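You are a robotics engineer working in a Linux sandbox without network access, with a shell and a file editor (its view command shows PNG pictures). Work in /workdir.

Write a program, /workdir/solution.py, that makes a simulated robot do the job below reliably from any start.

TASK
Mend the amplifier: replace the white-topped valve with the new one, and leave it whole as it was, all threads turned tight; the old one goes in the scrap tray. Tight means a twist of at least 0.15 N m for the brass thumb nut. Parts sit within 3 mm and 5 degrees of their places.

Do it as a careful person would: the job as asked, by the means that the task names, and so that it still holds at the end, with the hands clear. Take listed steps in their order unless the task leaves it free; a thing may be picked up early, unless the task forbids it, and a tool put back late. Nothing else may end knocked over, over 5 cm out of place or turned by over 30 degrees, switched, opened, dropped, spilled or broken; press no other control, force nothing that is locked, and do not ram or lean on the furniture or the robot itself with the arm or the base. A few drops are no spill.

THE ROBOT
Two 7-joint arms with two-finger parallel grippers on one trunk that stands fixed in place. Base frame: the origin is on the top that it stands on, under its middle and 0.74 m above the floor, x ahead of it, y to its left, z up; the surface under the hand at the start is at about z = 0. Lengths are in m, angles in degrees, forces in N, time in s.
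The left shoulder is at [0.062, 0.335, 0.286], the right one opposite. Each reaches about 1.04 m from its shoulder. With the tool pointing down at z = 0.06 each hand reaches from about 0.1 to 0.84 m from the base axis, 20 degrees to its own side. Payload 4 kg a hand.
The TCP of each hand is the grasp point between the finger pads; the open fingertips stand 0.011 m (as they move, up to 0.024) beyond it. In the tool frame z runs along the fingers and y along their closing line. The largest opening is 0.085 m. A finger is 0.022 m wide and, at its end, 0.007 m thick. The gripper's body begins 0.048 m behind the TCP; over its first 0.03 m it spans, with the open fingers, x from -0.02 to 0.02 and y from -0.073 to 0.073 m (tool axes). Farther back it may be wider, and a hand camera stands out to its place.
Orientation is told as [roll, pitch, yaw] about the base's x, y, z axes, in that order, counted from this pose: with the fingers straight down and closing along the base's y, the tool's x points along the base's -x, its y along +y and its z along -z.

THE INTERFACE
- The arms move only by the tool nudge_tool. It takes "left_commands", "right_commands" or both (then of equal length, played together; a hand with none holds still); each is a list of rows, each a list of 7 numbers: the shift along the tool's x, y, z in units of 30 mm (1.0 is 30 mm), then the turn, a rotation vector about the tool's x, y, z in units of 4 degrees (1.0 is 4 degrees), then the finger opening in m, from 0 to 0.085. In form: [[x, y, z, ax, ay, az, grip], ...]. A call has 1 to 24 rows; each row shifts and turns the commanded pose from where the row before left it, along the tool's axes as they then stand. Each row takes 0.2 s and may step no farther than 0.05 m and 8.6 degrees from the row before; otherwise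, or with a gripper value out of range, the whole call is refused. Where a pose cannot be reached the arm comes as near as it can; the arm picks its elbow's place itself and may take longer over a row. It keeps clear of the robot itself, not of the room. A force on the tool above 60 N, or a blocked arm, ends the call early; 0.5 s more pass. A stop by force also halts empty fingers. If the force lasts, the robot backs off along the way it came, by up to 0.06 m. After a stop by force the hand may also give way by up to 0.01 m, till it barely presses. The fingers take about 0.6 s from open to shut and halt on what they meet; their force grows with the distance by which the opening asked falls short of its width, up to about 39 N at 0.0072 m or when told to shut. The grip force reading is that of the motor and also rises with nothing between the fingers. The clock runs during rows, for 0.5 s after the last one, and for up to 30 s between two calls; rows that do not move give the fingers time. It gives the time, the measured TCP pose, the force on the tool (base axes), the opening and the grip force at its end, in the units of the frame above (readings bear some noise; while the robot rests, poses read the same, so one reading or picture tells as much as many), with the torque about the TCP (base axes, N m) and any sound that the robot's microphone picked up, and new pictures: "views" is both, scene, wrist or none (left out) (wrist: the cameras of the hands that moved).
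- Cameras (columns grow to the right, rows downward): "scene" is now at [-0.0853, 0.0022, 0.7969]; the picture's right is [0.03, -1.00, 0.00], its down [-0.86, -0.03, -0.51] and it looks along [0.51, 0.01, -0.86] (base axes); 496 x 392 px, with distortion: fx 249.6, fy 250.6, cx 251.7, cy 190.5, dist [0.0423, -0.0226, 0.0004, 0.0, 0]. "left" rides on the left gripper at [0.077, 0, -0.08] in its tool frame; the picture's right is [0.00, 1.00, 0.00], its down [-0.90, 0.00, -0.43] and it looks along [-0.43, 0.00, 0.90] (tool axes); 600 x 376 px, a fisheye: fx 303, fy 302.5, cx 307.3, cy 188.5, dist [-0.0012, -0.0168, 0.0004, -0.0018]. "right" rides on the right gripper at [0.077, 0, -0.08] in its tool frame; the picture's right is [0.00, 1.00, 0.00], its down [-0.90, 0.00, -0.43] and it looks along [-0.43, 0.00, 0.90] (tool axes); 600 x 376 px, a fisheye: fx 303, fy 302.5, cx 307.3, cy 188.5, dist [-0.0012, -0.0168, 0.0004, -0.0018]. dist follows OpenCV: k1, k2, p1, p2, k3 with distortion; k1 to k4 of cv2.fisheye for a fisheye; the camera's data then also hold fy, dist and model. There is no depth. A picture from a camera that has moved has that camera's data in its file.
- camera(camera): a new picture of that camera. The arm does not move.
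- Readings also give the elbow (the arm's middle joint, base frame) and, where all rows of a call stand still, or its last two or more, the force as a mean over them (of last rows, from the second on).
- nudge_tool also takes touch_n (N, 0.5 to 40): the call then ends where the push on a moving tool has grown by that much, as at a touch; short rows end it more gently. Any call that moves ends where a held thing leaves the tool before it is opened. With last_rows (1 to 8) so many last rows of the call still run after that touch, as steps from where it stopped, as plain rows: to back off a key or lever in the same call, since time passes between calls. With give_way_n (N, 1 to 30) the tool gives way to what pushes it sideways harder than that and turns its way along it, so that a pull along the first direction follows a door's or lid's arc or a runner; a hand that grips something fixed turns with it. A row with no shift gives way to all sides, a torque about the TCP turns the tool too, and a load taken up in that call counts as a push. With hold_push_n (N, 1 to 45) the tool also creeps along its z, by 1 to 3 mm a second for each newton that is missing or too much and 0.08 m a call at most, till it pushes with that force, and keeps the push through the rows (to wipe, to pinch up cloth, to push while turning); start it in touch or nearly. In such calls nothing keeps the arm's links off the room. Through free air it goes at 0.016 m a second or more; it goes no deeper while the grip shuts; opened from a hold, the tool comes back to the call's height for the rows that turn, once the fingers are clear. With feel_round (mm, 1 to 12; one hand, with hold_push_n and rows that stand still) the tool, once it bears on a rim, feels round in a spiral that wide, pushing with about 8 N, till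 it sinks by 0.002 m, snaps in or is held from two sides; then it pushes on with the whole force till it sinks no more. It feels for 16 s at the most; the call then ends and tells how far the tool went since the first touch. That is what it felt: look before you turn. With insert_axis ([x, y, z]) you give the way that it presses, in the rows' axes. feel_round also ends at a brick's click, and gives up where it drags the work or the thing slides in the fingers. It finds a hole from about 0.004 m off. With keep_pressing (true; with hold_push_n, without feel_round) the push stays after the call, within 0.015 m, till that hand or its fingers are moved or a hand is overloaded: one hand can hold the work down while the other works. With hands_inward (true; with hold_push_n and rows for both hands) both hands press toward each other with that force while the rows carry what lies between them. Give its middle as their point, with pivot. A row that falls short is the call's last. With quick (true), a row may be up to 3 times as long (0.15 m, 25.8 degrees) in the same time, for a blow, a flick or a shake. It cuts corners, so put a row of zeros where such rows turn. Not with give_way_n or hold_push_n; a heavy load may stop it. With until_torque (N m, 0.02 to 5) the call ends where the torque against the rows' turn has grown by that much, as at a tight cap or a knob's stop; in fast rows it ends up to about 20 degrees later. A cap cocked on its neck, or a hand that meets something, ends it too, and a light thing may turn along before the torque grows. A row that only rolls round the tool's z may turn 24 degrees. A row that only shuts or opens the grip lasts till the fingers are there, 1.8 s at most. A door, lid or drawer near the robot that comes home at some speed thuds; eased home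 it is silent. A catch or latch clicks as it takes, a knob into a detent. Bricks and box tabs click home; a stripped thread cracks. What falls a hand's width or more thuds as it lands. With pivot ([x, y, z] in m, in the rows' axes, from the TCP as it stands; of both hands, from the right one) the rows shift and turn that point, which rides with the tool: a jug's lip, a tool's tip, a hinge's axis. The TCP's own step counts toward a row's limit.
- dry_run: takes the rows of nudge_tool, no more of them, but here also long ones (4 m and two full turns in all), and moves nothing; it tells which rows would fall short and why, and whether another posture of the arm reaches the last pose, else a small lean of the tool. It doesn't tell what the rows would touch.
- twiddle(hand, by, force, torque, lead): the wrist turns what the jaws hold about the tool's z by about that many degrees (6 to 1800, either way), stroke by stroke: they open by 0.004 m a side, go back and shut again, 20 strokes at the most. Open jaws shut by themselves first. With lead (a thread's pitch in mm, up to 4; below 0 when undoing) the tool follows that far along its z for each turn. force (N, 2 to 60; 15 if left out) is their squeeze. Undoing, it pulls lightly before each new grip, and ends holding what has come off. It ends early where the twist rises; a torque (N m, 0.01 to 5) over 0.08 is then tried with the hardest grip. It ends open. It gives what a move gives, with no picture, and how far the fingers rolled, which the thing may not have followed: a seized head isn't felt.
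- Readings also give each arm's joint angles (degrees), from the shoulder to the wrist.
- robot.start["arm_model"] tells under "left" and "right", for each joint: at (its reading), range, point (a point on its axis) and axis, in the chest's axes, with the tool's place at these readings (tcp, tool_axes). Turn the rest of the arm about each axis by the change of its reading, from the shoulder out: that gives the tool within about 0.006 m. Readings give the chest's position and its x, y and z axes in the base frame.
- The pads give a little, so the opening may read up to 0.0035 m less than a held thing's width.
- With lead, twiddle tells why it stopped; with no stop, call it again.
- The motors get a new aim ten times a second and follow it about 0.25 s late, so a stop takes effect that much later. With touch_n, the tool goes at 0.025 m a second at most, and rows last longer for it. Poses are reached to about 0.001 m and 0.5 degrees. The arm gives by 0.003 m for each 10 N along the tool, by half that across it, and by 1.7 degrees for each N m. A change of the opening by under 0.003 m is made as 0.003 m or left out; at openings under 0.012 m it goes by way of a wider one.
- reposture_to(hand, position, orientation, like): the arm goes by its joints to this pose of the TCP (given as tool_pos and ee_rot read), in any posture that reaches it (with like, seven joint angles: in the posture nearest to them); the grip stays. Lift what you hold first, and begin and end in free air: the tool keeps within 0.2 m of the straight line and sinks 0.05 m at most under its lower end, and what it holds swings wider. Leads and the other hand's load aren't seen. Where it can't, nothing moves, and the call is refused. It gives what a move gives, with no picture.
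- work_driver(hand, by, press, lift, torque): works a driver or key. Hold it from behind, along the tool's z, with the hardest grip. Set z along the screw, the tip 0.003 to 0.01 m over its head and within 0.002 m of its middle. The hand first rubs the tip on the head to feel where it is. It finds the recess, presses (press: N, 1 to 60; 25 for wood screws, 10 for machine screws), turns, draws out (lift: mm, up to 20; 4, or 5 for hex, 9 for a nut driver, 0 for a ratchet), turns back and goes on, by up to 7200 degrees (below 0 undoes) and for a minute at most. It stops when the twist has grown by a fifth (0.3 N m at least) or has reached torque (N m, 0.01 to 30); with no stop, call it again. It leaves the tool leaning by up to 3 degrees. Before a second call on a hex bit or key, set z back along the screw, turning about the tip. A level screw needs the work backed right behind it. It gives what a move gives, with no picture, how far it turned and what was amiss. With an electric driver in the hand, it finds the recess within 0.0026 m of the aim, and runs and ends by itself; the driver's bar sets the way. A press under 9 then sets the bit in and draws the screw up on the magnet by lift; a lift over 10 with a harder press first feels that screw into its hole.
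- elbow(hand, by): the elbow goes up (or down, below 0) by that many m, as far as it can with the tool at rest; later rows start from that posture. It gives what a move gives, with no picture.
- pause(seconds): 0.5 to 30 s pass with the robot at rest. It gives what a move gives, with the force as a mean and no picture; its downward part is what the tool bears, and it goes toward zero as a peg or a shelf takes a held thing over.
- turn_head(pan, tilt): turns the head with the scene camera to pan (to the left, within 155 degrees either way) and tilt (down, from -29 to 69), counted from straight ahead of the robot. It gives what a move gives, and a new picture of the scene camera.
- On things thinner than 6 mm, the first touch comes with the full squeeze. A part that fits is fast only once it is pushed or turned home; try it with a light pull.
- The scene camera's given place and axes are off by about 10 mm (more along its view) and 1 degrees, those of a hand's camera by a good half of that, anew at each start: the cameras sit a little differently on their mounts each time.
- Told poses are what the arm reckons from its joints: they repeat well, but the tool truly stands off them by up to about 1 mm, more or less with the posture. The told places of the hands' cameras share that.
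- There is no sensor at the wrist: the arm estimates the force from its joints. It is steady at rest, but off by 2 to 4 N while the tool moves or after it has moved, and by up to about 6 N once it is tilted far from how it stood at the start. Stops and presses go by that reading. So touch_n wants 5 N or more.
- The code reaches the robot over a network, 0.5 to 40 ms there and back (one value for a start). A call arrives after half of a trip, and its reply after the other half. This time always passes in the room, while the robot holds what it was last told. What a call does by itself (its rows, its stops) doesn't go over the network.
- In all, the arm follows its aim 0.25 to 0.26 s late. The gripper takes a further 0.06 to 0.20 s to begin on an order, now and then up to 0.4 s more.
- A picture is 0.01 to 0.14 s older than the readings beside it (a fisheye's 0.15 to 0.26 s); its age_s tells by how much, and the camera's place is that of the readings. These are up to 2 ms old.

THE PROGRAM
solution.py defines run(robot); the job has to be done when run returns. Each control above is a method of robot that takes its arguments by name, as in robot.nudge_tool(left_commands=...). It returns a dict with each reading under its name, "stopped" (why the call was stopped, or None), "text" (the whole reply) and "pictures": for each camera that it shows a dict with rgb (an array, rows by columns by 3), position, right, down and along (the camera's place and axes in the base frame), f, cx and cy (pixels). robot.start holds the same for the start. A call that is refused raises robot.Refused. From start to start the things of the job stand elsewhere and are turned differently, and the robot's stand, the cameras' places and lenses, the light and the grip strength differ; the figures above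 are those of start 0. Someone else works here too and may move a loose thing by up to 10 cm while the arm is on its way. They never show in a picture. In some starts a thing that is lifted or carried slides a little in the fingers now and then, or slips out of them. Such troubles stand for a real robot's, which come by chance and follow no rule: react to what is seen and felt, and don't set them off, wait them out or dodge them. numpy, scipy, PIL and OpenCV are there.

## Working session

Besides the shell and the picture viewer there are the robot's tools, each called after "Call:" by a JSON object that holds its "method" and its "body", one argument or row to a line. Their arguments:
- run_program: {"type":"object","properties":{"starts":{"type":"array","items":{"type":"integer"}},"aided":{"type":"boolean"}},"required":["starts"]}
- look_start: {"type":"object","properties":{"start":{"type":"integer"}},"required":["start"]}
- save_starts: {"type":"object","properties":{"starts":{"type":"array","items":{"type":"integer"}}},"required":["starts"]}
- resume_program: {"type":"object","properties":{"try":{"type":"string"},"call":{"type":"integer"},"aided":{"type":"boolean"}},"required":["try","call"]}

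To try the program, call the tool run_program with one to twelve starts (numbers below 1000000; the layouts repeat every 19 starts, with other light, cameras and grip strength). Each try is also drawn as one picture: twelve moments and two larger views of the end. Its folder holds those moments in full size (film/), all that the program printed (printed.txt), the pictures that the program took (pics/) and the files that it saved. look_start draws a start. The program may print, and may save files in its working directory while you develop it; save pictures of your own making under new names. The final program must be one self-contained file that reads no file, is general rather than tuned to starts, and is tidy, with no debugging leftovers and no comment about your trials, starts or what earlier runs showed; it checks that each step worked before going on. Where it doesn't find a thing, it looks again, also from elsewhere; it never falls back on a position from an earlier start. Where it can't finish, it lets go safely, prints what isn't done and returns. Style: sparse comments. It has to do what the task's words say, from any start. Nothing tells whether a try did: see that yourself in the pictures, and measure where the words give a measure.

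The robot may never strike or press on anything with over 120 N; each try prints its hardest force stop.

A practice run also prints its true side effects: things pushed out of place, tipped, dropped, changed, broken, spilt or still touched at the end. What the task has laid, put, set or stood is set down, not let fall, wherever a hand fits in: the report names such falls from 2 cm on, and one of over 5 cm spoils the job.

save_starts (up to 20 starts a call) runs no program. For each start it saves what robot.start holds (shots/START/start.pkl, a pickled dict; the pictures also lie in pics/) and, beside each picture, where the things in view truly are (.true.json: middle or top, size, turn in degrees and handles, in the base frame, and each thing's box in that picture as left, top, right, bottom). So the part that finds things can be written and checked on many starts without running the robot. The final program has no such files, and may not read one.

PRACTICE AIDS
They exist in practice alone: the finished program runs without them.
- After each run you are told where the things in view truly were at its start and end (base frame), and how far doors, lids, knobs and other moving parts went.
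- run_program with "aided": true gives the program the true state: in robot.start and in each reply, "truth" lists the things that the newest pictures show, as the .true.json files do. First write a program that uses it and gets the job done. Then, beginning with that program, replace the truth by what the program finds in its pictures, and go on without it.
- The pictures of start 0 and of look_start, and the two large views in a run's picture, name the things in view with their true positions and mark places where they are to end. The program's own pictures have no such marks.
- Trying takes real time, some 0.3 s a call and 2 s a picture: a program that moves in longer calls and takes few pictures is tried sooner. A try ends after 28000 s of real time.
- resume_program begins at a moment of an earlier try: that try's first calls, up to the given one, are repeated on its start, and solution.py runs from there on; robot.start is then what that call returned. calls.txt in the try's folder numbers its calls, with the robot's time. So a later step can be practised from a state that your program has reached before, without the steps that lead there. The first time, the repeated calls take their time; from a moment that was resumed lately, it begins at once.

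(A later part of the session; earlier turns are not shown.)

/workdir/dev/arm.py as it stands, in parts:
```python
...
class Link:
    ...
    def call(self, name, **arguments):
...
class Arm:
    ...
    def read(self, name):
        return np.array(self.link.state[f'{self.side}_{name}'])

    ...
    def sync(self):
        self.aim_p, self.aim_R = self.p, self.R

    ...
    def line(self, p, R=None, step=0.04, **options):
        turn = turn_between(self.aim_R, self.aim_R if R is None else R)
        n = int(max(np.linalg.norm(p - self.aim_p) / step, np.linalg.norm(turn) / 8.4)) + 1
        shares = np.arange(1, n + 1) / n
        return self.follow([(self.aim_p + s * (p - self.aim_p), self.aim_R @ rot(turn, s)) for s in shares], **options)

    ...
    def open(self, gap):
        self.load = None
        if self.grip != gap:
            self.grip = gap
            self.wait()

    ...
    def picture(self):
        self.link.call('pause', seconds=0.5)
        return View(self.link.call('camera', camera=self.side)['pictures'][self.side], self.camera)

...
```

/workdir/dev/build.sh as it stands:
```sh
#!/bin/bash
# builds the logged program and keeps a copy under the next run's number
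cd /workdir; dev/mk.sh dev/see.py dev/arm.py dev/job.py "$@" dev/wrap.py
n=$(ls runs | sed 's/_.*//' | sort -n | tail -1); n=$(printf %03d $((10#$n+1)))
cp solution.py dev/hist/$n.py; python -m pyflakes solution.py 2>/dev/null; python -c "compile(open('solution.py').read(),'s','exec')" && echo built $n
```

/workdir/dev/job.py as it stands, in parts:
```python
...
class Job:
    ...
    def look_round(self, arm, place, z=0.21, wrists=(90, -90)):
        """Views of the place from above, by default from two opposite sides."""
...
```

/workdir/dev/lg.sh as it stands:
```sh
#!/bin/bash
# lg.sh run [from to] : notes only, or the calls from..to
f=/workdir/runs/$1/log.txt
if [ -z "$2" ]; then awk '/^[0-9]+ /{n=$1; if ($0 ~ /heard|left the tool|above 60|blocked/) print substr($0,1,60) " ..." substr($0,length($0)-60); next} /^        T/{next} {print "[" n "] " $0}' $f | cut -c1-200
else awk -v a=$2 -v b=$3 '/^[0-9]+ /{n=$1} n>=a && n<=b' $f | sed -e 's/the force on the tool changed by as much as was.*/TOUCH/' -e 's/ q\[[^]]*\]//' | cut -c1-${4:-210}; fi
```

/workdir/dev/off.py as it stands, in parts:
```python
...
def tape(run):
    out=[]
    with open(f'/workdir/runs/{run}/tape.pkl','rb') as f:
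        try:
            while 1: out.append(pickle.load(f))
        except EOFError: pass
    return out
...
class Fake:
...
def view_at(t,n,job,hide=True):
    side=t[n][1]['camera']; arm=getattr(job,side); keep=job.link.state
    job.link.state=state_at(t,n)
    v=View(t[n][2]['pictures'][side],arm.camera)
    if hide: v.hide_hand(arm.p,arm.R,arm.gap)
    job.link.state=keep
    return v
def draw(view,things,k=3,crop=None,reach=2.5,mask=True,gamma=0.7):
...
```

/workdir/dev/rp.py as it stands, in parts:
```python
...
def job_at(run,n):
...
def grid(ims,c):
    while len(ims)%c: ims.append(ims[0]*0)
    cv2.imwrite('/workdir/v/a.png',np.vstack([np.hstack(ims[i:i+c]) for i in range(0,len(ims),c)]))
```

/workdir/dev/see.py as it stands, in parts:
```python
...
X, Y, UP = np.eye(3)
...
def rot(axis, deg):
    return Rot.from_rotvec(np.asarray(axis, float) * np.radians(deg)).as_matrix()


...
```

```bash
cd /workdir; grep -h "T brass" runs/*/log.txt | awk '{print $NF}' | sort -n | uniq -c | tail -20; dev/lg.sh 026_start103 | sed -n 1,60p | cut -c1-160; dev/lg.sh 026_start103 100 112
```

```text
   1150 0
    183 1
      3 4
      1 6
      3 8
      1 90
[25] best [0.2992 0.0398 0.0325 0.263 ] [0.39 0.39 0.39]
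[25] calibrate [564, 436, 17, 165] [0.2706 0.0396 0.    ] 0.19481317973720236 [0.2703 0.0392 0.145 ] [ 0.0044  0.0019 -0.0122  0.0012 -0.0005  0.0038]
[49] best [0.3001 0.0403 0.0325 0.1072] [0.39 0.39 0.39]
[49] calibrate [587, 430, 19, 93] [0.2715 0.0403 0.    ] 0.08463323908686733 [0.2706 0.0405 0.145 ] [ 0.0007 -0.0016 -0.0112  0.0023  0.0006 -0.0012]
[49] best [0.2344 0.2464 0.0165 0.0274] [0.73 0.73 0.72 0.72 0.72 0.71 0.71 0.71 0.47]
[49] valve spots [0.08, 0.08, 0.03, 0.13]
[49] best None []
[49] valve spots [0.13, 0.84, 0.87, 0.87]
[49] best [  0.1541  -0.2215   0.0207 138.8838] [0.46]
[49] top level new valve 56.668989181518555
[58] best [0.3    0.0404 0.0325 0.2288] [0.28 0.28 0.28 0.27 0.27 0.27]
[58] amp [0.2715 0.0403 0.    ] 0.23156504247368814 [0.19 0.37]
[58] nut [0.2715 0.0399 0.145 ] 30 0.717948717948718
106 234.6 set_down.touch_down.cross.travel L18  [329.2,-105. ...ing left the tool; the commanded pose is now the measured one
[106] TROUBLE the nut slipped out of the left hand
[117] best [0.3003 0.0403 0.0325 0.2086] [0.3  0.3  0.3  0.3  0.3  0.29]
[117] amp [0.2718 0.0402 0.    ] 0.20967831194200542 [0.39 0.22]
[117] nut [0.2718 0.0402 0.1498] 0 0.0
[123] best [ 0.3251 -0.0964  0.0155  0.    ] [0.22 0.22 0.22 0.22 0.22 0.21]
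[129] best [ 0.3277 -0.1003  0.0155  0.    ] [0.27 0.26 0.24 0.2  0.2  0.18]
[135] best [ 0.3292 -0.1019  0.0155  0.    ] [0.37 0.37 0.36 0.29 0.27 0.27]
[141] best [ 0.327  -0.1032  0.0155  0.    ] [0.26 0.24 0.24 0.23 0.22 0.18]
[147] best [ 0.3291 -0.1     0.0155  0.    ] [0.42 0.42 0.42]
[153] best [ 0.3279 -0.103   0.0155  0.    ] [0.28 0.28 0.27 0.26 0.24 0.23]
[159] best None []
[165] best None []
[171] best None []
[177] best None []
[183] best None []
[183] TROUBLE the nut was not found
[193] best [0.3005 0.0401 0.0325 0.1565] [0.27 0.27 0.27 0.27 0.27 0.27]
[193] amp [0.272  0.0401 0.    ] 0.15536928999867666 [0.19 0.37]
[193] nut [0.272  0.0401 0.1498] 0 0.0
[199] best [ 0.3266 -0.0968  0.0155  0.    ] [0.27 0.26 0.26 0.26 0.24 0.23]
[205] best [ 0.3253 -0.0937  0.0155  0.    ] [0.24 0.23 0.23 0.23 0.23 0.13]
[211] best [ 0.3308 -0.1021  0.0155  0.    ] [0.38 0.37 0.37 0.36 0.3  0.3 ]
[217] best [ 0.3283 -0.103   0.0155  0.    ] [0.28 0.27 0.27 0.27 0.26 0.24]
[223] best [ 0.329  -0.1002  0.0155  0.    ] [0.48 0.48 0.48]
[229] best [ 0.3279 -0.1029  0.0155  0.    ] [0.26 0.26 0.26 0.24 0.24 0.23]
[235] best None []
[241] best None []
[249] best None []
[255] best None []
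[261] best None []
[261] TROUBLE the nut was not found
[271] best [0.3004 0.0404 0.0325 0.1945] [0.31 0.31 0.31 0.31 0.31 0.31]
[271] amp [0.2719 0.0403 0.    ] 0.1997105923633488 [0.41 0.22]
[271] nut [0.2719 0.0403 0.1498] 0 0.0
[277] best [ 0.3278 -0.1031  0.0155  0.    ] [0.32 0.31 0.31 0.24 0.23 0.23]
[283] best [ 0.3256 -0.1012  0.0155  0.    ] [0.27 0.26 0.22 0.22 0.21 0.2 ]
[289] best [ 0.3293 -0.1024  0.0155  0.    ] [0.35 0.35 0.33 0.31 0.3  0.28]
[295] best [ 0.3259 -0.0965  0.0155  0.    ] [0.27 0.27 0.27 0.24 0.23 0.23]
[301] best [ 0.3291 -0.1004  0.0155  0.    ] [0.46 0.46 0.44]
[307] best [ 0.3275 -0.1033  0.0155  0.    ] [0.28 0.28 0.28 0.23 0.22 0.21]
[313] best None []
[319] best None []
[325] best None []
[331] best None []
[337] best None []
[337] TROUBLE the nut was not found
100 219.4 unscrew.take.shut.wait L1  [271.6,39.9,176.0] [-0.1,0.1,-6.2] F[0.3,-0.5,-0.4] g25.6 
101 220.9 remove_nut.take_nut.unscrew L1  [271.6,39.9,176.0] [-0.2,0.1,-6.2] F[0.9,-1.3,-3.8] g25.6 
102 226.2 take_nut.unscrew.stroke.spin L23  [271.2,40.2,177.6] [0.0,0.1,-102.0] F[-1.5,-0.9,-1.6] g25.6 
        T brass thumb nut [271,40,158] 130.0 0
103 229.2 remove_nut.take_nut.unscrew.feel L9 {'touch_n': 7} [271.7,40.0,184.6] [0.0,0.1,-102.1] F[-0.6,0.1,-1.4] g25.6 
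        T brass thumb nut [272,40,165] 130.0 0
104 230.6 take_nut.unscrew.back_off.move L4  [271.6,40.5,205.1] [0.0,0.1,-102.1] F[-0.5,-0.7,-2.6] g25.6 
        T brass thumb nut [272,41,186] 130.0 0
105 231.3 touch_down.cross.rise.move L1  [271.3,40.3,209.1] [0.0,0.1,-102.1] F[0.3,-0.2,-1.8] g25.6 
        T brass thumb nut [271,41,190] 130.0 0
106 234.6 set_down.touch_down.cross.travel L18  [329.2,-105.8,209.8] [-0.4,0.0,153.2] F[-0.8,0.3,-0.7] g0.0 heard: thud | stopped in row 14 (left hand): the held thing left the tool; the commanded pose is now t
        T brass thumb nut [327,-100,22] 6.0 90
TROUBLE the nut slipped out of the left hand
107 235.9 recover L4  [328.9,-106.0,260.1] [-0.3,0.1,153.3] F[-0.8,-0.4,-1.4] g0.0 
108 237.0 recover.open.wait L1  [329.0,-106.1,259.9] [-0.3,0.1,153.3] F[-0.8,-0.2,-1.3] g44.4 
109 238.3 free_spot.look_round.cross.travel L4  [371.5,-159.4,239.8] [0.0,0.0,122.3] F[-0.9,0.4,0.4] g44.4 
110 239.4 free_spot.look_round.look.picture R {'seconds': 0.5} [213.7,-272.2,775.2] [-48.8,-29.1,87.0] F[-2.9,0.5,-2.3] g85.3 
111  free_spot.look_round.look.picture L 
112 242.3 sight_amplifier.look_round.cross.travel L12  [271.5,39.6,210.5] [0.1,0.0,-144.2] F[0.5,-1.0,0.9] g44.4 
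```

```bash
cd /workdir; cat > dev/t21.py <<'E'
exec(open('/workdir/dev/rp.py').read())
run='026_start103'; t=tape(run); j=job_at(run,106)
pics=[i for i,c in enumerate(t) if i and c[0]=='camera' and 112<i<150]
print(pics)
ims=[]
for p in pics[:12]:
    v=view_at(t,p,j); ims.append(draw(v,[],k=5,crop=((0.327,-0.1,0.022),30),gamma=0.8))
grid(ims,4)
E
python dev/t21.py
```

```text
[114, 117, 120, 123, 126, 129, 132, 135, 138, 141, 144, 147]
```

View /workdir/v/a.png

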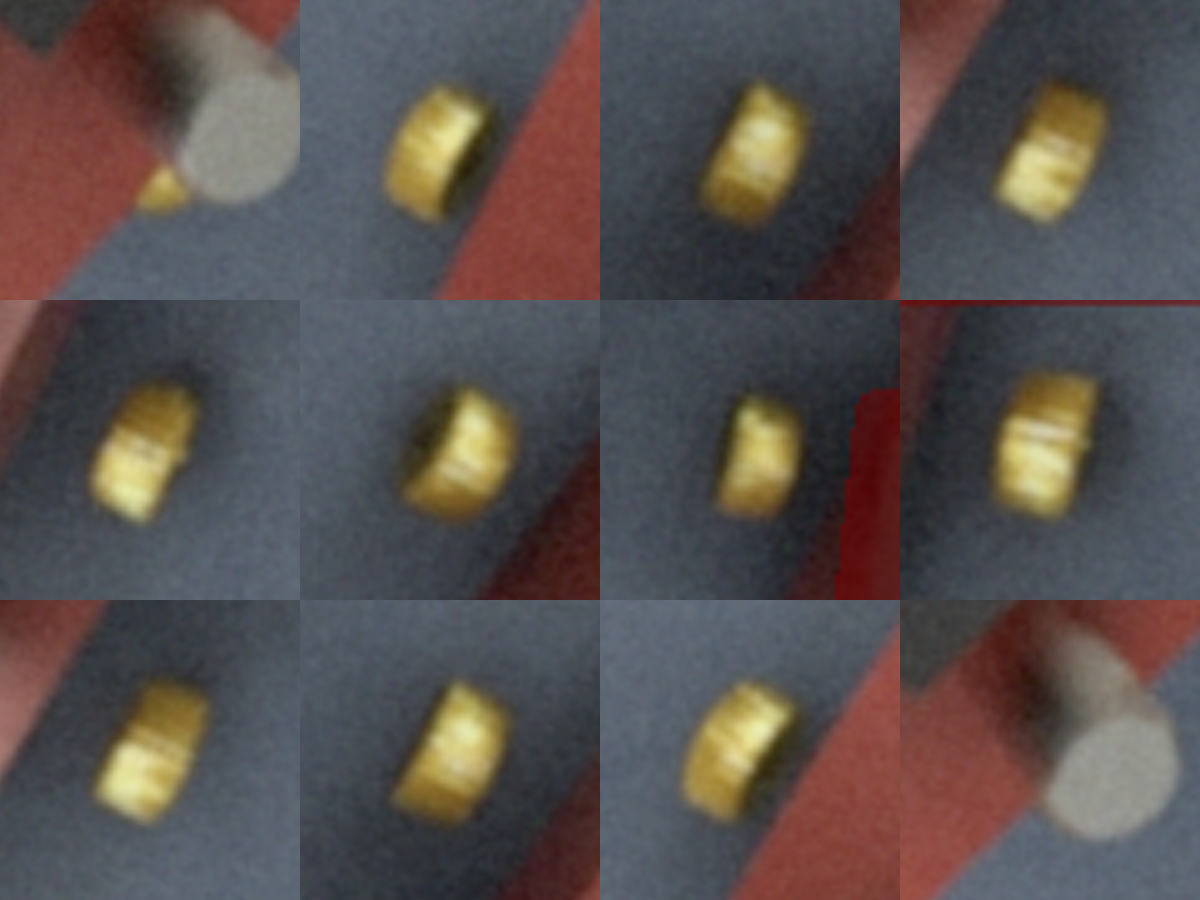

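```bash
cd /workdir; grep -n "pick_up.look\|refit_nut.*look" runs/026_start101/log.txt | cut -c1-120 | head -20; cat > dev/t21.py <<'E'
exec(open('/workdir/dev/rp.py').read())
run='026_start101'; t=tape(run)
j=Job(Fake(run,1))
ims=[]
for p,c in ((356,(0.3335,-0.2422,0.02)),(350,(0.3335,-0.2422,0.02)),(55,(0.221,-0.01,0.155)),(447,(0.221,-0.01,0.155))):
    v=view_at(t,p,j); ims.append(cv2.resize(draw(v,[],k=4,crop=(c,75),gamma=0.8,mask=False),(600,600)))
grid(ims,2)
E
python dev/t21.py
```

```text
459:311 570.3 take_cage.pick_up.look.picture R {'seconds': 0.5} [213.7,-272.5,775.3] [53.7,-14.7,-59.5] F[-3.1,-0.3,3.6]
460:312  take_cage.pick_up.look.picture L 
528:355 652.0 take_nut.pick_up.look.picture R {'seconds': 0.5} [213.7,-272.5,775.3] [53.7,-14.7,-59.5] F[-3.1,0.1,3.8] g
529:356  take_nut.pick_up.look.picture L 
```

View /workdir/v/a.png

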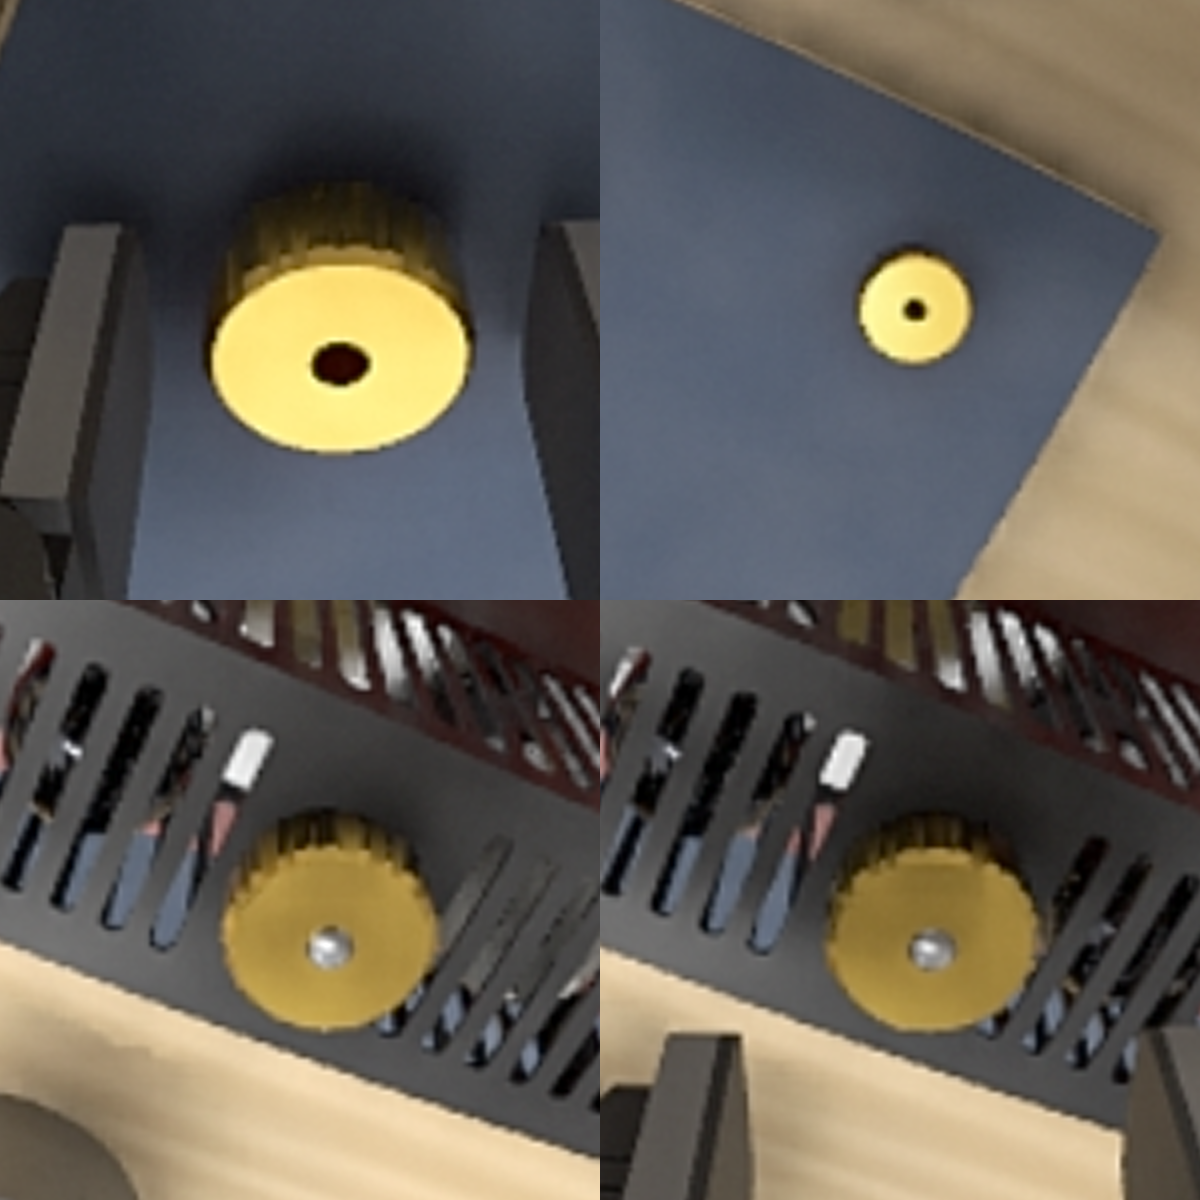

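```bash
cd /workdir; for f in runs/0*/log.txt; do grep -A4 -m3 "left the tool" $f | sed -e 's/ q\[[^]]*\]//' -e 's/; the commanded.*//' | grep -v "^[0-9]* [0-9.]* recover\|^--" | cut -c1-190 | sed "s|^|$(echo $f | cut -d/ -f2) |"; done | grep -v "T valve amp\|T blue\|T good\|T scrap" | head -90
```

```text
018_start3 104 212.5 lift_cage_off.move L8  [221.5,-9.2,220.9] [0.0,0.2,89.4] F[-0.4,0.8,0.0] g0.0 stopped in row 5 (left hand): the held thing left the tool
018_start3         T black valve cage [221,-10,105] -90.0 0
018_start3 Traceback (most recent call last):
018_start3   File "solution.py", line 1298, in run
018_start3     try: globals().get('experiment', _run)(rec)
018_start8 78 176.9 unscrew_nut.move L4  [271.3,41.0,205.6] [0.3,0.0,-102.6] F[0.2,0.1,-1.9] g0.0 stopped in row 4 (left hand): the held thing left the tool
018_start8         T brass thumb nut [271,41,156] 134.0 0
018_start8 Traceback (most recent call last):
018_start8   File "solution.py", line 1298, in run
018_start8     try: globals().get('experiment', _run)(rec)
019_start1 85 195.9 put_nut_aside.set_down.cross.travel L4  [395.7,-101.5,111.6] [0.0,0.0,127.4] F[-1.4,1.7,-1.9] g0.0 heard: thud | stopped in row 4 (left hand): the held thing left the tool
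019_start1         T brass thumb nut [397,-104,16] -26.0 0
019_start1 TROUBLE the nut slipped out of the left hand
020_start11 348 600.1 sight_amplifier.cross.rise.move L7  [359.4,-235.3,198.2] [0.1,-0.2,117.2] F[1.1,0.0,2.7] g0.0 heard: thud | stopped in row 7 (left hand): the held thing left the tool
020_start11         T brass thumb nut [360,-239,16] -93.0 0
020_start11 TROUBLE the nut slipped out of the left hand
020_start8 185 367.4 present.cross.rise.move L7  [135.6,-200.9,161.1] [-0.1,-10.7,-39.2] F[0.3,-1.8,-1.7] g0.0 stopped in row 4 (left hand): the held thing left the tool
020_start8         T valve [81,-248,15] 104.0 93
020_start8 TROUBLE the new valve slipped out of the left hand
020_start8         T valve [81,-248,15] 105.0 93
020_start9 86 187.3 set_down.cross.rise.move L1  [220.0,-7.0,204.5] [0.1,-0.1,-113.0] F[0.3,-0.1,-1.9] g0.0 stopped in row 1 (left hand): the held thing left the tool
020_start9 TROUBLE the nut slipped out of the left hand
020_start9 89 194.0 free_spot.look_down.cross.travel L18  [306.5,-232.5,240.0] [0.2,-0.3,113.2] F[-0.2,-0.4,1.2] g44.8 
020_start9 202 392.1 present.cross.rise.move L7  [259.1,-350.3,221.2] [0.0,14.3,76.2] F[-0.4,-1.1,-0.3] g0.0 heard: thud | stopped in row 7 (left hand): the held thing left the tool
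020_start9         T valve [263,-384,15] 150.0 93
020_start9 TROUBLE the new valve slipped out of the left hand
020_start9         T valve [261,-382,15] 150.0 92
022_start9 133 267.0 remove_cage.take_cage.back_off.move L5  [221.2,-10.7,169.5] [0.0,0.1,90.1] F[0.6,0.1,1.6] g4.9 stopped in row 5 (left hand): the held thing left the tool
022_start9         T black valve cage [222,-10,105] -90.0 0
022_start9 TROUBLE the cage slipped out of the left hand
022_start9         T black valve cage [214,-6,105] -93.0 0
022_start9         T white-topped valve [213,-40,97] -92.0 0
024_start7 213 415.7 present.cross.rise.move L7  [158.2,-180.9,176.0] [6.0,-15.7,-59.8] F[-0.1,1.2,-1.3] g0.0 stopped in row 5 (left hand): the held thing left the tool
024_start7         T valve [144,-108,15] 13.0 93
024_start7 TROUBLE the new valve slipped out of the left hand
024_start7         T valve [145,-108,15] 13.0 93
024_start9 378 676.2 look_round.cross.rise.move L9  [348.9,-167.9,122.7] [0.1,-0.1,89.5] F[0.6,-0.3,-2.0] g0.0 stopped in row 4 (left hand): the held thing left the tool
024_start9         T brass thumb nut [342,-168,16] -97.0 0
024_start9 TROUBLE the nut slipped out of the left hand
026_start102 405 721.3 look_round.cross.rise.move L9  [346.7,-150.9,134.7] [0.1,0.2,120.4] F[-0.1,1.5,-1.4] g0.0 stopped in row 5 (left hand): the held thing left the tool
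026_start102         T brass thumb nut [341,-156,16] -9.0 0
026_start102 TROUBLE the nut slipped out of the left hand
026_start103 106 234.6 set_down.touch_down.cross.travel L18  [329.2,-105.8,209.8] [-0.4,0.0,153.2] F[-0.8,0.3,-0.7] g0.0 heard: thud | stopped in row 14 (left hand): the held thing left the tool
026_start103         T brass thumb nut [327,-100,22] 6.0 90
026_start103 TROUBLE the nut slipped out of the left hand
026_start108 311 575.7 refit_cage.take_cage.back_off.move L8  [376.9,91.0,201.3] [0.0,0.1,89.9] F[0.8,-0.1,-0.6] g22.1 heard: thud | stopped in row 8 (left hand): the held thing left the tool
026_start108         T black valve cage [377,91,49] -90.0 0
026_start108 TROUBLE the cage slipped out of the left hand
026_start108 376 674.4 sight_amplifier.look_round.cross.travel L12  [354.1,-280.8,244.7] [-0.5,7.7,113.5] F[3.0,-2.9,-1.0] g0.0 stopped in row 1 (left hand): the held thing left the tool
026_start108         T brass thumb nut [355,-287,16] -90.0 0
026_start108 TROUBLE the nut slipped out of the left hand
```

```bash
cd /workdir; grep -n REPLAY dev/*.py dev/*.sh | cut -c1-200; grep -l "^REPLAY" dev/hist/*; cat dev/mk.sh; dev/lg.sh 026_start105 140 175 170
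```

```text
dev/wrap.py:57:    rec = _Rec(robot, *globals().get('REPLAY', ()))
#!/bin/bash
cd /workdir; cat "$@" > solution.py
140 295.5 sight_amplifier.look_round.cross.travel L7  [271.4,40.0,209.5] [-0.1,-0.1,35.6] F[0.2,0.7,-0.6] g68.5 
141 296.5 sight_amplifier.look_round.look.picture R {'seconds': 0.5} [213.1,-272.7,775.8] [-45.0,-35.4,80.0] F[-0.2,-1.3,-0.9] g85.1 
142  sight_amplifier.look_round.look.picture L 
143 301.9 sight_amplifier.look_round.cross.travel L24  [271.2,40.8,209.6] [0.1,0.1,-144.3] F[-0.3,0.0,-0.4] g68.5 
144 302.9 sight_amplifier.look_round.look.picture R {'seconds': 0.5} [213.2,-272.6,775.8] [-45.0,-35.4,80.0] F[-0.2,-1.3,-0.9] g85.1 
145  sight_amplifier.look_round.look.picture L 
best [0.3001 0.0399 0.0325 0.0913] [0.33 0.33 0.33 0.32 0.32 0.32]
amp [0.2716 0.0399 0.    ] 0.0920983242513102 [0.23 0.45]
domes 47.96628443400065 165.90985616048178 [-0.    -0.034 -0.   ]
red behind 0.006896551724137931
146 304.9 take_valve.reach_for.open.wait L1  [271.3,40.7,209.8] [0.1,0.1,-144.5] F[-0.3,-0.1,-0.4] g44.5 
147 308.8 take_valve.reach_for.cross.travel L17  [271.2,6.3,209.5] [-0.1,0.0,89.9] F[-0.4,-0.4,-1.4] g44.5 
148 309.5 take_valve.reach_for.cross.travel L1  [270.6,6.5,190.4] [-0.1,0.0,90.0] F[-1.0,0.0,0.0] g44.5 
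149 310.2 reach_for.cross.travel.arrive L1  [272.0,6.5,192.0] [-0.1,0.0,90.0] F[-1.2,0.3,-0.8] g44.5 
150 313.6 take_old_valve.take_valve.reach_for.feel L14 {'touch_n': 7} [271.9,5.9,122.0] [-0.1,0.0,90.0] F[-0.6,-0.6,0.6] g44.5 
151 314.7 take_valve.take.shut.wait L1  [271.3,5.8,122.1] [0.0,0.0,90.0] F[-3.1,-0.2,1.0] g28.8 
152 316.6 take_old_valve.take_valve.back_off.move L7  [272.3,5.9,142.5] [-0.2,0.0,90.0] F[-0.1,-1.2,-2.5] g28.8 heard: pop
        T white-topped valve [272,6,117] -90.0 0
153 318.7 take_old_valve.take_valve.back_off.move L8  [271.9,6.3,252.6] [-0.2,0.0,90.0] F[0.1,-0.7,-3.6] g28.8 
        T white-topped valve [272,7,228] -90.0 0
154 319.4 inspect.cross.rise.move L1  [272.0,6.2,261.2] [-0.2,0.1,90.0] F[1.0,-1.0,-3.4] g28.8 
        T white-topped valve [272,7,236] -90.0 0
155 322.2 hold_level.inspect.cross.travel L11  [330.4,15.0,290.4] [-19.3,5.3,14.7] F[-1.1,-2.1,-1.3] g28.8 
        T white-topped valve [330,7,267] -165.0 20
156 323.3 hold_level.inspect.open.wait R1  [213.1,-272.7,775.8] [-45.0,-35.4,80.0] F[-0.2,-1.3,-0.9] g56.3 
        T white-topped valve [330,6,267] -165.0 20
157 327.0 hold_level.inspect.cross.swing R {'like': '[50,-3,0,108,0,75,-74]'} [239.8,-112.8,315.1] [-0.2,0.1,156.5] F[0.9,-0.5,1.3] g56.0 
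158 330.6 hold_level.inspect.cross.travel R15  [330.0,-60.0,270.7] [0.6,-70.0,89.4] F[-0.4,-1.0,0.3] g56.0 
        T white-topped valve [330,6,267] -166.0 20
159 331.6 hold_level.inspect.look.picture R {'seconds': 0.5} [329.7,-59.9,271.0] [0.5,-69.9,89.6] F[-0.3,-1.0,0.4] g56.0 
160  hold_level.inspect.look.picture R 
161 334.6 scrap_old_valve.hold_level.inspect.travel L12  [329.9,14.5,290.7] [5.4,19.0,106.1] F[0.3,-1.9,-0.5] g28.8 
        T white-topped valve [330,6,267] -74.0 20
162 335.6 hold_level.inspect.look.picture R {'seconds': 0.5} [329.7,-59.9,270.9] [0.6,-69.9,89.5] F[-0.2,-1.0,0.4] g56.0 
163  hold_level.inspect.look.picture R 
164 338.5 scrap_old_valve.hold_level.inspect.travel L12  [330.1,15.1,290.5] [19.1,-5.0,-165.5] F[-0.4,-0.2,-1.0] g28.8 
        T white-topped valve [330,7,267] 15.0 20
165 339.5 hold_level.inspect.look.picture R {'seconds': 0.5} [329.7,-59.9,270.9] [0.6,-69.9,89.5] F[-0.3,-1.0,0.4] g56.0 
        T white-topped valve [330,7,267] 14.0 20
166  hold_level.inspect.look.picture R 
167 342.5 scrap_old_valve.hold_level.inspect.travel L12  [330.1,14.9,290.6] [-5.2,-19.5,-73.9] F[-0.4,-2.4,-2.6] g28.8 
        T white-topped valve [330,6,267] 106.0 20
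168 343.5 hold_level.inspect.look.picture R {'seconds': 0.5} [329.7,-59.9,270.9] [0.6,-69.9,89.5] F[-0.3,-1.0,0.4] g56.0 
        T white-topped valve [330,7,267] 106.0 20
169  hold_level.inspect.look.picture R 
        T white-topped valve [330,6,267] 106.0 20
ridge [76.2442  0.1304]
held [0.     0.0001 0.0676] [-0.0012 -0.0018 -1.    ] 89.90916329257166 0.1303589969764687 [335, 85] [0.3304 0.0061 0.2659]
170 344.3 scrap_old_valve.hold_level.pass_down.move R1  [329.4,-49.7,267.4] [-0.9,-69.9,90.9] F[0.4,-2.9,0.3] g56.0 
171 345.1 hold_level.pass_down.move.arrive R1  [331.8,-50.0,267.1] [-0.9,-69.9,90.9] F[0.2,-2.7,0.0] g56.0 
        T white-topped valve [330,7,267] 106.0 20
172 345.8 hold_level.pass_down.move.arrive R1  [330.1,-50.1,267.8] [-1.1,-70.4,91.0] F[1.1,-2.5,0.1] g56.3 
173 348.1 scrap_old_valve.hold_level.pass_down.feel R9 {'touch_n': 7} [329.7,-12.8,254.0] [-0.8,-70.4,90.8] F[1.1,-2.8,1.2] g56.0 
174 349.7 pass_down.take.shut.wait R1  [329.8,-13.0,254.1] [-0.9,-70.4,90.9] F[-0.5,-3.0,1.2] g31.7 
        T white-topped valve [331,7,267] 106.0 20
175 350.8 hold_level.pass_down.open.wait L1  [330.6,15.1,290.4] [-5.6,-19.3,-73.8] F[-0.8,-2.1,-1.6] g56.3 
```

```bash
cd /workdir; cat > dev/e17.py <<'E'

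def experiment(robot):
    q = open('/workdir/dev/cases.txt').read().split('\n'); open('/workdir/dev/cases.txt', 'w').write('\n'.join(q[1:]))
    dx, dy, dz = eval(q[0]); print('case', q[0])
    job = Job(robot); arm = job.left; arm.grip = 0.0
    arm.line(arm.aim_p + dz * UP, step=0.015)
    if dx or dy: arm.line(arm.aim_p + [dx, dy, 0], step=0.015)
    arm.grip = arm.gap + 0.005; arm.line(arm.aim_p + 0.03 * UP, step=0.015); arm.line(np.r_[arm.aim_p[:2], 0.26])
    r = job.link.call('pause', seconds=3); arm.picture()
E
printf '0,0,0.02\n0,0,0.05\n0,0,0.08\n0,0,0.11\n0.03,0,0.125\n0.058,0,0.125\n' > dev/cases.txt; dev/build.sh dev/e17.py
```

```text
built 030
```

Call:
{"method": "resume_program", "body": {
  "try": "runs/026_start105",
  "call": 152,
  "aided": true
}}

```text
start 105: the program ran to its end; ended at 324 s after 6 calls; force stops 0; side effects: none; picture: runs/030_start105/film.png
truly, at the start (base frame, m): black valve cage middle [0.271, 0.04, 0.105], turned -90.0 degrees; valve middle [0.271, 0.074, 0.097], turned -90.0 degrees; valve middle [0.173, -0.228, 0.024], turned 177.0 degrees; brass thumb nut middle [0.271, 0.04, 0.152], turned -90.0 degrees; white-topped valve middle [0.271, 0.006, 0.097], turned -90.0 degrees; scrap tray top [0.235, 0.245, 0.013], turned -90.0 degrees; valve amplifier middle [0.299, 0.04, 0.084], turned -90.0 degrees; amplifier leaflet middle [0.549, -0.001, 0.133], turned -87.0 degrees; scrap tray middle [0.235, 0.245, 0.021], turned -90.0 degrees; blue parts board middle [0.295, 0.04, 0.013], turned -90.0 degrees
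truly, at the end (base frame, m): black valve cage middle [0.378, 0.24, 0.049], turned -90.0 degrees; valve middle [0.271, 0.074, 0.097], turned -90.0 degrees; valve middle [0.173, -0.228, 0.024], turned 177.0 degrees; brass thumb nut middle [0.347, -0.151, 0.016], turned -12.0 degrees; white-topped valve middle [0.271, 0.006, 0.098], turned -90.0 degrees; scrap tray top [0.235, 0.245, 0.013], turned -90.0 degrees; valve amplifier middle [0.299, 0.04, 0.084], turned -90.0 degrees; blue parts board middle [0.295, 0.04, 0.013], turned -90.0 degrees; amplifier leaflet middle [0.549, -0.001, 0.133], turned -87.0 degrees; scrap tray middle [0.235, 0.245, 0.021], turned -90.0 degrees
case 0,0,0.02
```

Call:
{"method": "resume_program", "body": {
  "try": "runs/026_start105",
  "call": 152,
  "aided": true
}}

```text
start 105: the program ran to its end; ended at 324 s after 6 calls; force stops 0; side effects: none; picture: runs/031_start105/film.png
truly, at the start (base frame, m): black valve cage middle [0.271, 0.04, 0.105], turned -90.0 degrees; valve middle [0.271, 0.074, 0.097], turned -90.0 degrees; valve middle [0.173, -0.228, 0.024], turned 177.0 degrees; brass thumb nut middle [0.271, 0.04, 0.152], turned -90.0 degrees; white-topped valve middle [0.271, 0.006, 0.097], turned -90.0 degrees; scrap tray top [0.235, 0.245, 0.013], turned -90.0 degrees; valve amplifier middle [0.299, 0.04, 0.084], turned -90.0 degrees; amplifier leaflet middle [0.549, -0.001, 0.133], turned -87.0 degrees; scrap tray middle [0.235, 0.245, 0.021], turned -90.0 degrees; blue parts board middle [0.295, 0.04, 0.013], turned -90.0 degrees
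truly, at the end (base frame, m): black valve cage middle [0.378, 0.24, 0.049], turned -90.0 degrees; valve middle [0.271, 0.074, 0.097], turned -90.0 degrees; valve middle [0.173, -0.228, 0.024], turned 177.0 degrees; brass thumb nut middle [0.347, -0.151, 0.016], turned -12.0 degrees; white-topped valve middle [0.271, 0.006, 0.098], turned -90.0 degrees; scrap tray top [0.235, 0.245, 0.013], turned -90.0 degrees; valve amplifier middle [0.299, 0.04, 0.084], turned -90.0 degrees; blue parts board middle [0.295, 0.04, 0.013], turned -90.0 degrees; amplifier leaflet middle [0.549, -0.001, 0.133], turned -87.0 degrees; scrap tray middle [0.235, 0.245, 0.021], turned -90.0 degrees
case 0,0,0.05
```

Call:
{"method": "resume_program", "body": {
  "try": "runs/026_start105",
  "call": 152,
  "aided": true
}}

```text
start 105: the program ran to its end; ended at 325 s after 6 calls; force stops 0; side effects: amp valve worn was dropped, not set down; picture: runs/032_start105/film.png
truly, at the start (base frame, m): black valve cage middle [0.271, 0.04, 0.105], turned -90.0 degrees; valve middle [0.271, 0.074, 0.097], turned -90.0 degrees; valve middle [0.173, -0.228, 0.024], turned 177.0 degrees; brass thumb nut middle [0.271, 0.04, 0.152], turned -90.0 degrees; white-topped valve middle [0.271, 0.006, 0.097], turned -90.0 degrees; scrap tray top [0.235, 0.245, 0.013], turned -90.0 degrees; valve amplifier middle [0.299, 0.04, 0.084], turned -90.0 degrees; amplifier leaflet middle [0.549, -0.001, 0.133], turned -87.0 degrees; scrap tray middle [0.235, 0.245, 0.021], turned -90.0 degrees; blue parts board middle [0.295, 0.04, 0.013], turned -90.0 degrees
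truly, at the end (base frame, m): black valve cage middle [0.378, 0.24, 0.049], turned -90.0 degrees; valve middle [0.271, 0.074, 0.097], turned -90.0 degrees; valve middle [0.173, -0.228, 0.024], turned 177.0 degrees; brass thumb nut middle [0.347, -0.151, 0.016], turned -12.0 degrees; white-topped valve middle [0.271, 0.006, 0.098], turned -99.0 degrees; scrap tray top [0.235, 0.245, 0.013], turned -90.0 degrees; valve amplifier middle [0.299, 0.04, 0.084], turned -90.0 degrees; blue parts board middle [0.295, 0.04, 0.013], turned -90.0 degrees; amplifier leaflet middle [0.549, -0.001, 0.133], turned -87.0 degrees; scrap tray middle [0.235, 0.245, 0.021], turned -90.0 degrees
case 0,0,0.08
```

Call:
{"method": "resume_program", "body": {
  "try": "runs/026_start105",
  "call": 152,
  "aided": true
}}

```text
start 105: the program ran to its end; ended at 325 s after 6 calls; force stops 0; side effects: amp valve worn was dropped, not set down; picture: runs/033_start105/film.png
truly, at the start (base frame, m): black valve cage middle [0.271, 0.04, 0.105], turned -90.0 degrees; valve middle [0.271, 0.074, 0.097], turned -90.0 degrees; valve middle [0.173, -0.228, 0.024], turned 177.0 degrees; brass thumb nut middle [0.271, 0.04, 0.152], turned -90.0 degrees; white-topped valve middle [0.271, 0.006, 0.097], turned -90.0 degrees; scrap tray top [0.235, 0.245, 0.013], turned -90.0 degrees; valve amplifier middle [0.299, 0.04, 0.084], turned -90.0 degrees; amplifier leaflet middle [0.549, -0.001, 0.133], turned -87.0 degrees; scrap tray middle [0.235, 0.245, 0.021], turned -90.0 degrees; blue parts board middle [0.295, 0.04, 0.013], turned -90.0 degrees
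truly, at the end (base frame, m): black valve cage middle [0.378, 0.24, 0.049], turned -90.0 degrees; valve middle [0.271, 0.074, 0.097], turned -90.0 degrees; valve middle [0.173, -0.228, 0.024], turned 177.0 degrees; brass thumb nut middle [0.347, -0.151, 0.016], turned -12.0 degrees; white-topped valve middle [0.271, 0.006, 0.098], turned -90.0 degrees; scrap tray top [0.235, 0.245, 0.013], turned -90.0 degrees; valve amplifier middle [0.299, 0.04, 0.084], turned -90.0 degrees; blue parts board middle [0.295, 0.04, 0.013], turned -90.0 degrees; amplifier leaflet middle [0.549, -0.001, 0.133], turned -87.0 degrees; scrap tray middle [0.235, 0.245, 0.021], turned -90.0 degrees
case 0,0,0.11
```

Call:
{"method": "resume_program", "body": {
  "try": "runs/026_start105",
  "call": 152,
  "aided": true
}}

```text
start 105: the program ran to its end; ended at 327 s after 7 calls; force stops 0; side effects: amp valve worn was dropped, not set down; picture: runs/034_start105/film.png
truly, at the start (base frame, m): black valve cage middle [0.271, 0.04, 0.105], turned -90.0 degrees; valve middle [0.271, 0.074, 0.097], turned -90.0 degrees; valve middle [0.173, -0.228, 0.024], turned 177.0 degrees; brass thumb nut middle [0.271, 0.04, 0.152], turned -90.0 degrees; white-topped valve middle [0.271, 0.006, 0.097], turned -90.0 degrees; scrap tray top [0.235, 0.245, 0.013], turned -90.0 degrees; valve amplifier middle [0.299, 0.04, 0.084], turned -90.0 degrees; amplifier leaflet middle [0.549, -0.001, 0.133], turned -87.0 degrees; scrap tray middle [0.235, 0.245, 0.021], turned -90.0 degrees; blue parts board middle [0.295, 0.04, 0.013], turned -90.0 degrees
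truly, at the end (base frame, m): black valve cage middle [0.378, 0.24, 0.049], turned -90.0 degrees; valve middle [0.271, 0.074, 0.097], turned -90.0 degrees; valve middle [0.173, -0.228, 0.024], turned 177.0 degrees; brass thumb nut middle [0.347, -0.151, 0.016], turned -12.0 degrees; white-topped valve middle [0.106, -0.084, 0.015], turned -128.0 degrees; scrap tray top [0.235, 0.245, 0.013], turned -90.0 degrees; valve amplifier middle [0.299, 0.04, 0.084], turned -90.0 degrees; blue parts board middle [0.295, 0.04, 0.013], turned -90.0 degrees; amplifier leaflet middle [0.549, -0.001, 0.133], turned -87.0 degrees; scrap tray middle [0.235, 0.245, 0.021], turned -90.0 degrees
case 0.03,0,0.125
```

Call:
{"method": "resume_program", "body": {
  "try": "runs/026_start105",
  "call": 152,
  "aided": true
}}

```text
start 105: the program ran to its end; ended at 327 s after 7 calls; force stops 0; side effects: none; picture: runs/035_start105/film.png
truly, at the start (base frame, m): black valve cage middle [0.271, 0.04, 0.105], turned -90.0 degrees; valve middle [0.271, 0.074, 0.097], turned -90.0 degrees; valve middle [0.173, -0.228, 0.024], turned 177.0 degrees; brass thumb nut middle [0.271, 0.04, 0.152], turned -90.0 degrees; white-topped valve middle [0.271, 0.006, 0.097], turned -90.0 degrees; scrap tray top [0.235, 0.245, 0.013], turned -90.0 degrees; valve amplifier middle [0.299, 0.04, 0.084], turned -90.0 degrees; amplifier leaflet middle [0.549, -0.001, 0.133], turned -87.0 degrees; scrap tray middle [0.235, 0.245, 0.021], turned -90.0 degrees; blue parts board middle [0.295, 0.04, 0.013], turned -90.0 degrees
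truly, at the end (base frame, m): black valve cage middle [0.378, 0.24, 0.049], turned -90.0 degrees; valve middle [0.271, 0.074, 0.097], turned -90.0 degrees; valve middle [0.173, -0.228, 0.024], turned 177.0 degrees; brass thumb nut middle [0.347, -0.151, 0.016], turned -12.0 degrees; white-topped valve middle [0.331, 0.006, 0.151], turned -90.0 degrees; scrap tray top [0.235, 0.245, 0.013], turned -90.0 degrees; valve amplifier middle [0.299, 0.04, 0.084], turned -90.0 degrees; blue parts board middle [0.295, 0.04, 0.013], turned -90.0 degrees; amplifier leaflet middle [0.549, -0.001, 0.133], turned -87.0 degrees; scrap tray middle [0.235, 0.245, 0.021], turned -90.0 degrees
case 0.058,0,0.125
```

```bash
cd /workdir; dev/lg.sh 026_start105 100 108 150; cat > dev/e17.py <<'E'

def experiment(robot):
    q = open('/workdir/dev/cases.txt').read().split('\n'); open('/workdir/dev/cases.txt', 'w').write('\n'.join(q[1:]))
    dx, dy, z, turn = eval(q[0]); print('case', q[0])
    job = Job(robot); arm = job.left; arm.grip = 0.0
    arm.line(np.r_[arm.aim_p[:2], z], step=0.025)
    p0, R0, d = arm.aim_p, arm.aim_R, np.array([dx, dy, 0]); n = int(np.linalg.norm(d) / 0.014) + 1
    rows = []
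    for k in range(n + 3):
        rows.append(np.r_[(R0 @ rot(UP, turn * k)).T @ d / n / 0.03, 0, 0, turn / 4, 0.0 if k < n - 1 else 0.032].tolist())
    job.link.call('nudge_tool', left_commands=rows); arm.sync(); arm.grip = 0.044
    arm.line(np.r_[arm.aim_p[:2], 0.26])
    r = job.link.call('pause', seconds=3); r = job.link.call('camera', camera='scene'); r2 = job.link.call('camera', camera='left')
    t = [t for t in r['truth'] + r2['truth'] if 'nut' in t['name']]
    if t:
        print('nut', t[0]['centre'], t[0]['yaw'], t[0]['tilt'])
        job.look_round(arm, np.array(t[0]['centre'])); job.look_round(arm, np.array(t[0]['centre']), wrists=(0, 165))
E
printf '0.004,-0.008,0.21,7\n0.008,-0.02,0.21,7\n0.014,-0.036,0.21,7\n0.02,-0.05,0.21,7\n0.028,-0.07,0.21,7\n0.036,-0.09,0.21,7\n0.044,-0.11,0.21,7\n0.052,-0.13,0.21,7\n0.07,-0.18,0.21,7\n0.001,0.002,0.245,7\n0.035,-0.05,0.245,7\n0.06,-0.09,0.245,7\n' > dev/cases.txt; dev/build.sh dev/e17.py
```

```text
100 215.6 take_nut.unscrew.open.wait L1  [271.2,40.2,175.5] [-0.2,0.1,-101.8] F[1.4,0.6,-1.9] g38.4 
101 220.8 remove_nut.take_nut.unscrew.spin L23  [271.3,40.0,175.4] [0.1,0.2,-6.1] F[-0.4,0.1,-1.4] g38.4 
102 221.9 unscrew.take.shut.wait L1  [271.1,39.9,175.4] [0.1,0.1,-6.2] F[-0.2,-0.4,-1.1] g25.6 
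103 223.3 remove_nut.take_nut.unscrew L1  [271.1,39.9,175.5] [0.1,0.1,-6.2] F[0.3,-1.0,-4.3] g25.6 
104 228.5 take_nut.unscrew.stroke.spin L23  [270.7,39.7,177.2] [-0.1,0.3,-102.0] F[0.6,-0.9,-1.3] g25.6 
        T brass thumb nut [271,40,158] 125.0 1
105 231.5 remove_nut.take_nut.unscrew.feel L9 {'touch_n': 7} [270.8,39.8,184.4] [-0.1,0.3,-102.2] F[0.5,-0.3,-1.3] g25.6 
        T brass thumb nut [271,40,165] 125.0 1
106 232.8 take_nut.unscrew.back_off.move L4  [270.8,39.7,204.8] [-0.1,0.3,-102.2] F[0.1,-1.0,-2.4] g25.6 
        T brass thumb nut [271,40,185] 125.0 1
107 233.6 touch_down.cross.rise.move L1  [270.5,39.9,209.4] [-0.1,0.3,-102.2] F[0.1,-1.0,-2.3] g25.6 
        T brass thumb nut [271,40,190] 125.0 1
108 237.7 set_down.touch_down.cross.travel L18  [347.1,-152.3,207.7] [-0.1,-0.2,120.8] F[-0.5,0.1,-1.5] g25.6 
        T brass thumb nut [347,-152,188] -12.0 0
built 036
```

Call:
{"method": "resume_program", "body": {
  "try": "runs/026_start105",
  "call": 106,
  "aided": true
}}

```text
start 105: the program ran to its end; ended at 258 s after 18 calls; force stops 0; side effects: none; picture: runs/036_start105/film.png
truly, at the start (base frame, m): black valve cage middle [0.271, 0.04, 0.105], turned -90.0 degrees; valve middle [0.271, 0.074, 0.097], turned -90.0 degrees; valve middle [0.173, -0.228, 0.024], turned 177.0 degrees; brass thumb nut middle [0.271, 0.04, 0.152], turned -90.0 degrees; white-topped valve middle [0.271, 0.006, 0.097], turned -90.0 degrees; scrap tray top [0.235, 0.245, 0.013], turned -90.0 degrees; valve amplifier middle [0.299, 0.04, 0.084], turned -90.0 degrees; amplifier leaflet middle [0.549, -0.001, 0.133], turned -87.0 degrees; scrap tray middle [0.235, 0.245, 0.021], turned -90.0 degrees; blue parts board middle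 [0.295, 0.04, 0.013], turned -90.0 degrees
truly, at the end (base frame, m): black valve cage middle [0.271, 0.04, 0.105], turned -90.0 degrees; valve middle [0.271, 0.074, 0.097], turned -90.0 degrees; valve middle [0.173, -0.228, 0.024], turned 177.0 degrees; brass thumb nut middle [0.279, 0.004, 0.152], turned -102.0 degrees; white-topped valve middle [0.271, 0.006, 0.097], turned -90.0 degrees; scrap tray top [0.235, 0.245, 0.013], turned -90.0 degrees; valve amplifier middle [0.299, 0.04, 0.084], turned -90.0 degrees; blue parts board middle [0.295, 0.04, 0.013], turned -90.0 degrees; amplifier leaflet middle [0.549, -0.001, 0.133], turned -87.0 degrees; scrap tray middle [0.235, 0.245, 0.021], turned -90.0 degrees
case 0.004,-0.008,0.21,7
nut [0.279, 0.004, 0.152] -102.0 180
```

Call:
{"method": "resume_program", "body": {
  "try": "runs/026_start105",
  "call": 106,
  "aided": true
}}

```text
start 105: the program ran to its end; ended at 258 s after 18 calls; force stops 0; side effects: none; picture: runs/037_start105/film.png
truly, at the start (base frame, m): black valve cage middle [0.271, 0.04, 0.105], turned -90.0 degrees; valve middle [0.271, 0.074, 0.097], turned -90.0 degrees; valve middle [0.173, -0.228, 0.024], turned 177.0 degrees; brass thumb nut middle [0.271, 0.04, 0.152], turned -90.0 degrees; white-topped valve middle [0.271, 0.006, 0.097], turned -90.0 degrees; scrap tray top [0.235, 0.245, 0.013], turned -90.0 degrees; valve amplifier middle [0.299, 0.04, 0.084], turned -90.0 degrees; amplifier leaflet middle [0.549, -0.001, 0.133], turned -87.0 degrees; scrap tray middle [0.235, 0.245, 0.021], turned -90.0 degrees; blue parts board middle [0.295, 0.04, 0.013], turned -90.0 degrees
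truly, at the end (base frame, m): black valve cage middle [0.271, 0.04, 0.105], turned -90.0 degrees; valve middle [0.271, 0.074, 0.097], turned -90.0 degrees; valve middle [0.173, -0.228, 0.024], turned 177.0 degrees; brass thumb nut middle [0.281, 0.025, 0.152], turned 91.0 degrees; white-topped valve middle [0.271, 0.006, 0.097], turned -90.0 degrees; scrap tray top [0.235, 0.245, 0.013], turned -90.0 degrees; valve amplifier middle [0.299, 0.04, 0.084], turned -90.0 degrees; blue parts board middle [0.295, 0.04, 0.013], turned -90.0 degrees; amplifier leaflet middle [0.549, -0.001, 0.133], turned -87.0 degrees; scrap tray middle [0.235, 0.245, 0.021], turned -90.0 degrees
case 0.008,-0.02,0.21,7
nut [0.281, 0.025, 0.152] 91.0 0
```

Call:
{"method": "resume_program", "body": {
  "try": "runs/026_start105",
  "call": 106,
  "aided": true
}}

```text
start 105: the program ran to its end; ended at 258 s after 18 calls; force stops 0; side effects: none; picture: runs/038_start105/film.png
truly, at the start (base frame, m): black valve cage middle [0.271, 0.04, 0.105], turned -90.0 degrees; valve middle [0.271, 0.074, 0.097], turned -90.0 degrees; valve middle [0.173, -0.228, 0.024], turned 177.0 degrees; brass thumb nut middle [0.271, 0.04, 0.152], turned -90.0 degrees; white-topped valve middle [0.271, 0.006, 0.097], turned -90.0 degrees; scrap tray top [0.235, 0.245, 0.013], turned -90.0 degrees; valve amplifier middle [0.299, 0.04, 0.084], turned -90.0 degrees; amplifier leaflet middle [0.549, -0.001, 0.133], turned -87.0 degrees; scrap tray middle [0.235, 0.245, 0.021], turned -90.0 degrees; blue parts board middle [0.295, 0.04, 0.013], turned -90.0 degrees
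truly, at the end (base frame, m): black valve cage middle [0.271, 0.04, 0.105], turned -90.0 degrees; valve middle [0.271, 0.074, 0.097], turned -90.0 degrees; valve middle [0.173, -0.228, 0.024], turned 177.0 degrees; brass thumb nut middle [0.282, 0.009, 0.152], turned 109.0 degrees; white-topped valve middle [0.271, 0.006, 0.097], turned -90.0 degrees; scrap tray top [0.235, 0.245, 0.013], turned -90.0 degrees; valve amplifier middle [0.299, 0.04, 0.084], turned -90.0 degrees; blue parts board middle [0.295, 0.04, 0.013], turned -90.0 degrees; amplifier leaflet middle [0.549, -0.001, 0.133], turned -87.0 degrees; scrap tray middle [0.235, 0.245, 0.021], turned -90.0 degrees
case 0.014,-0.036,0.21,7
nut [0.282, 0.009, 0.152] 109.0 0
```

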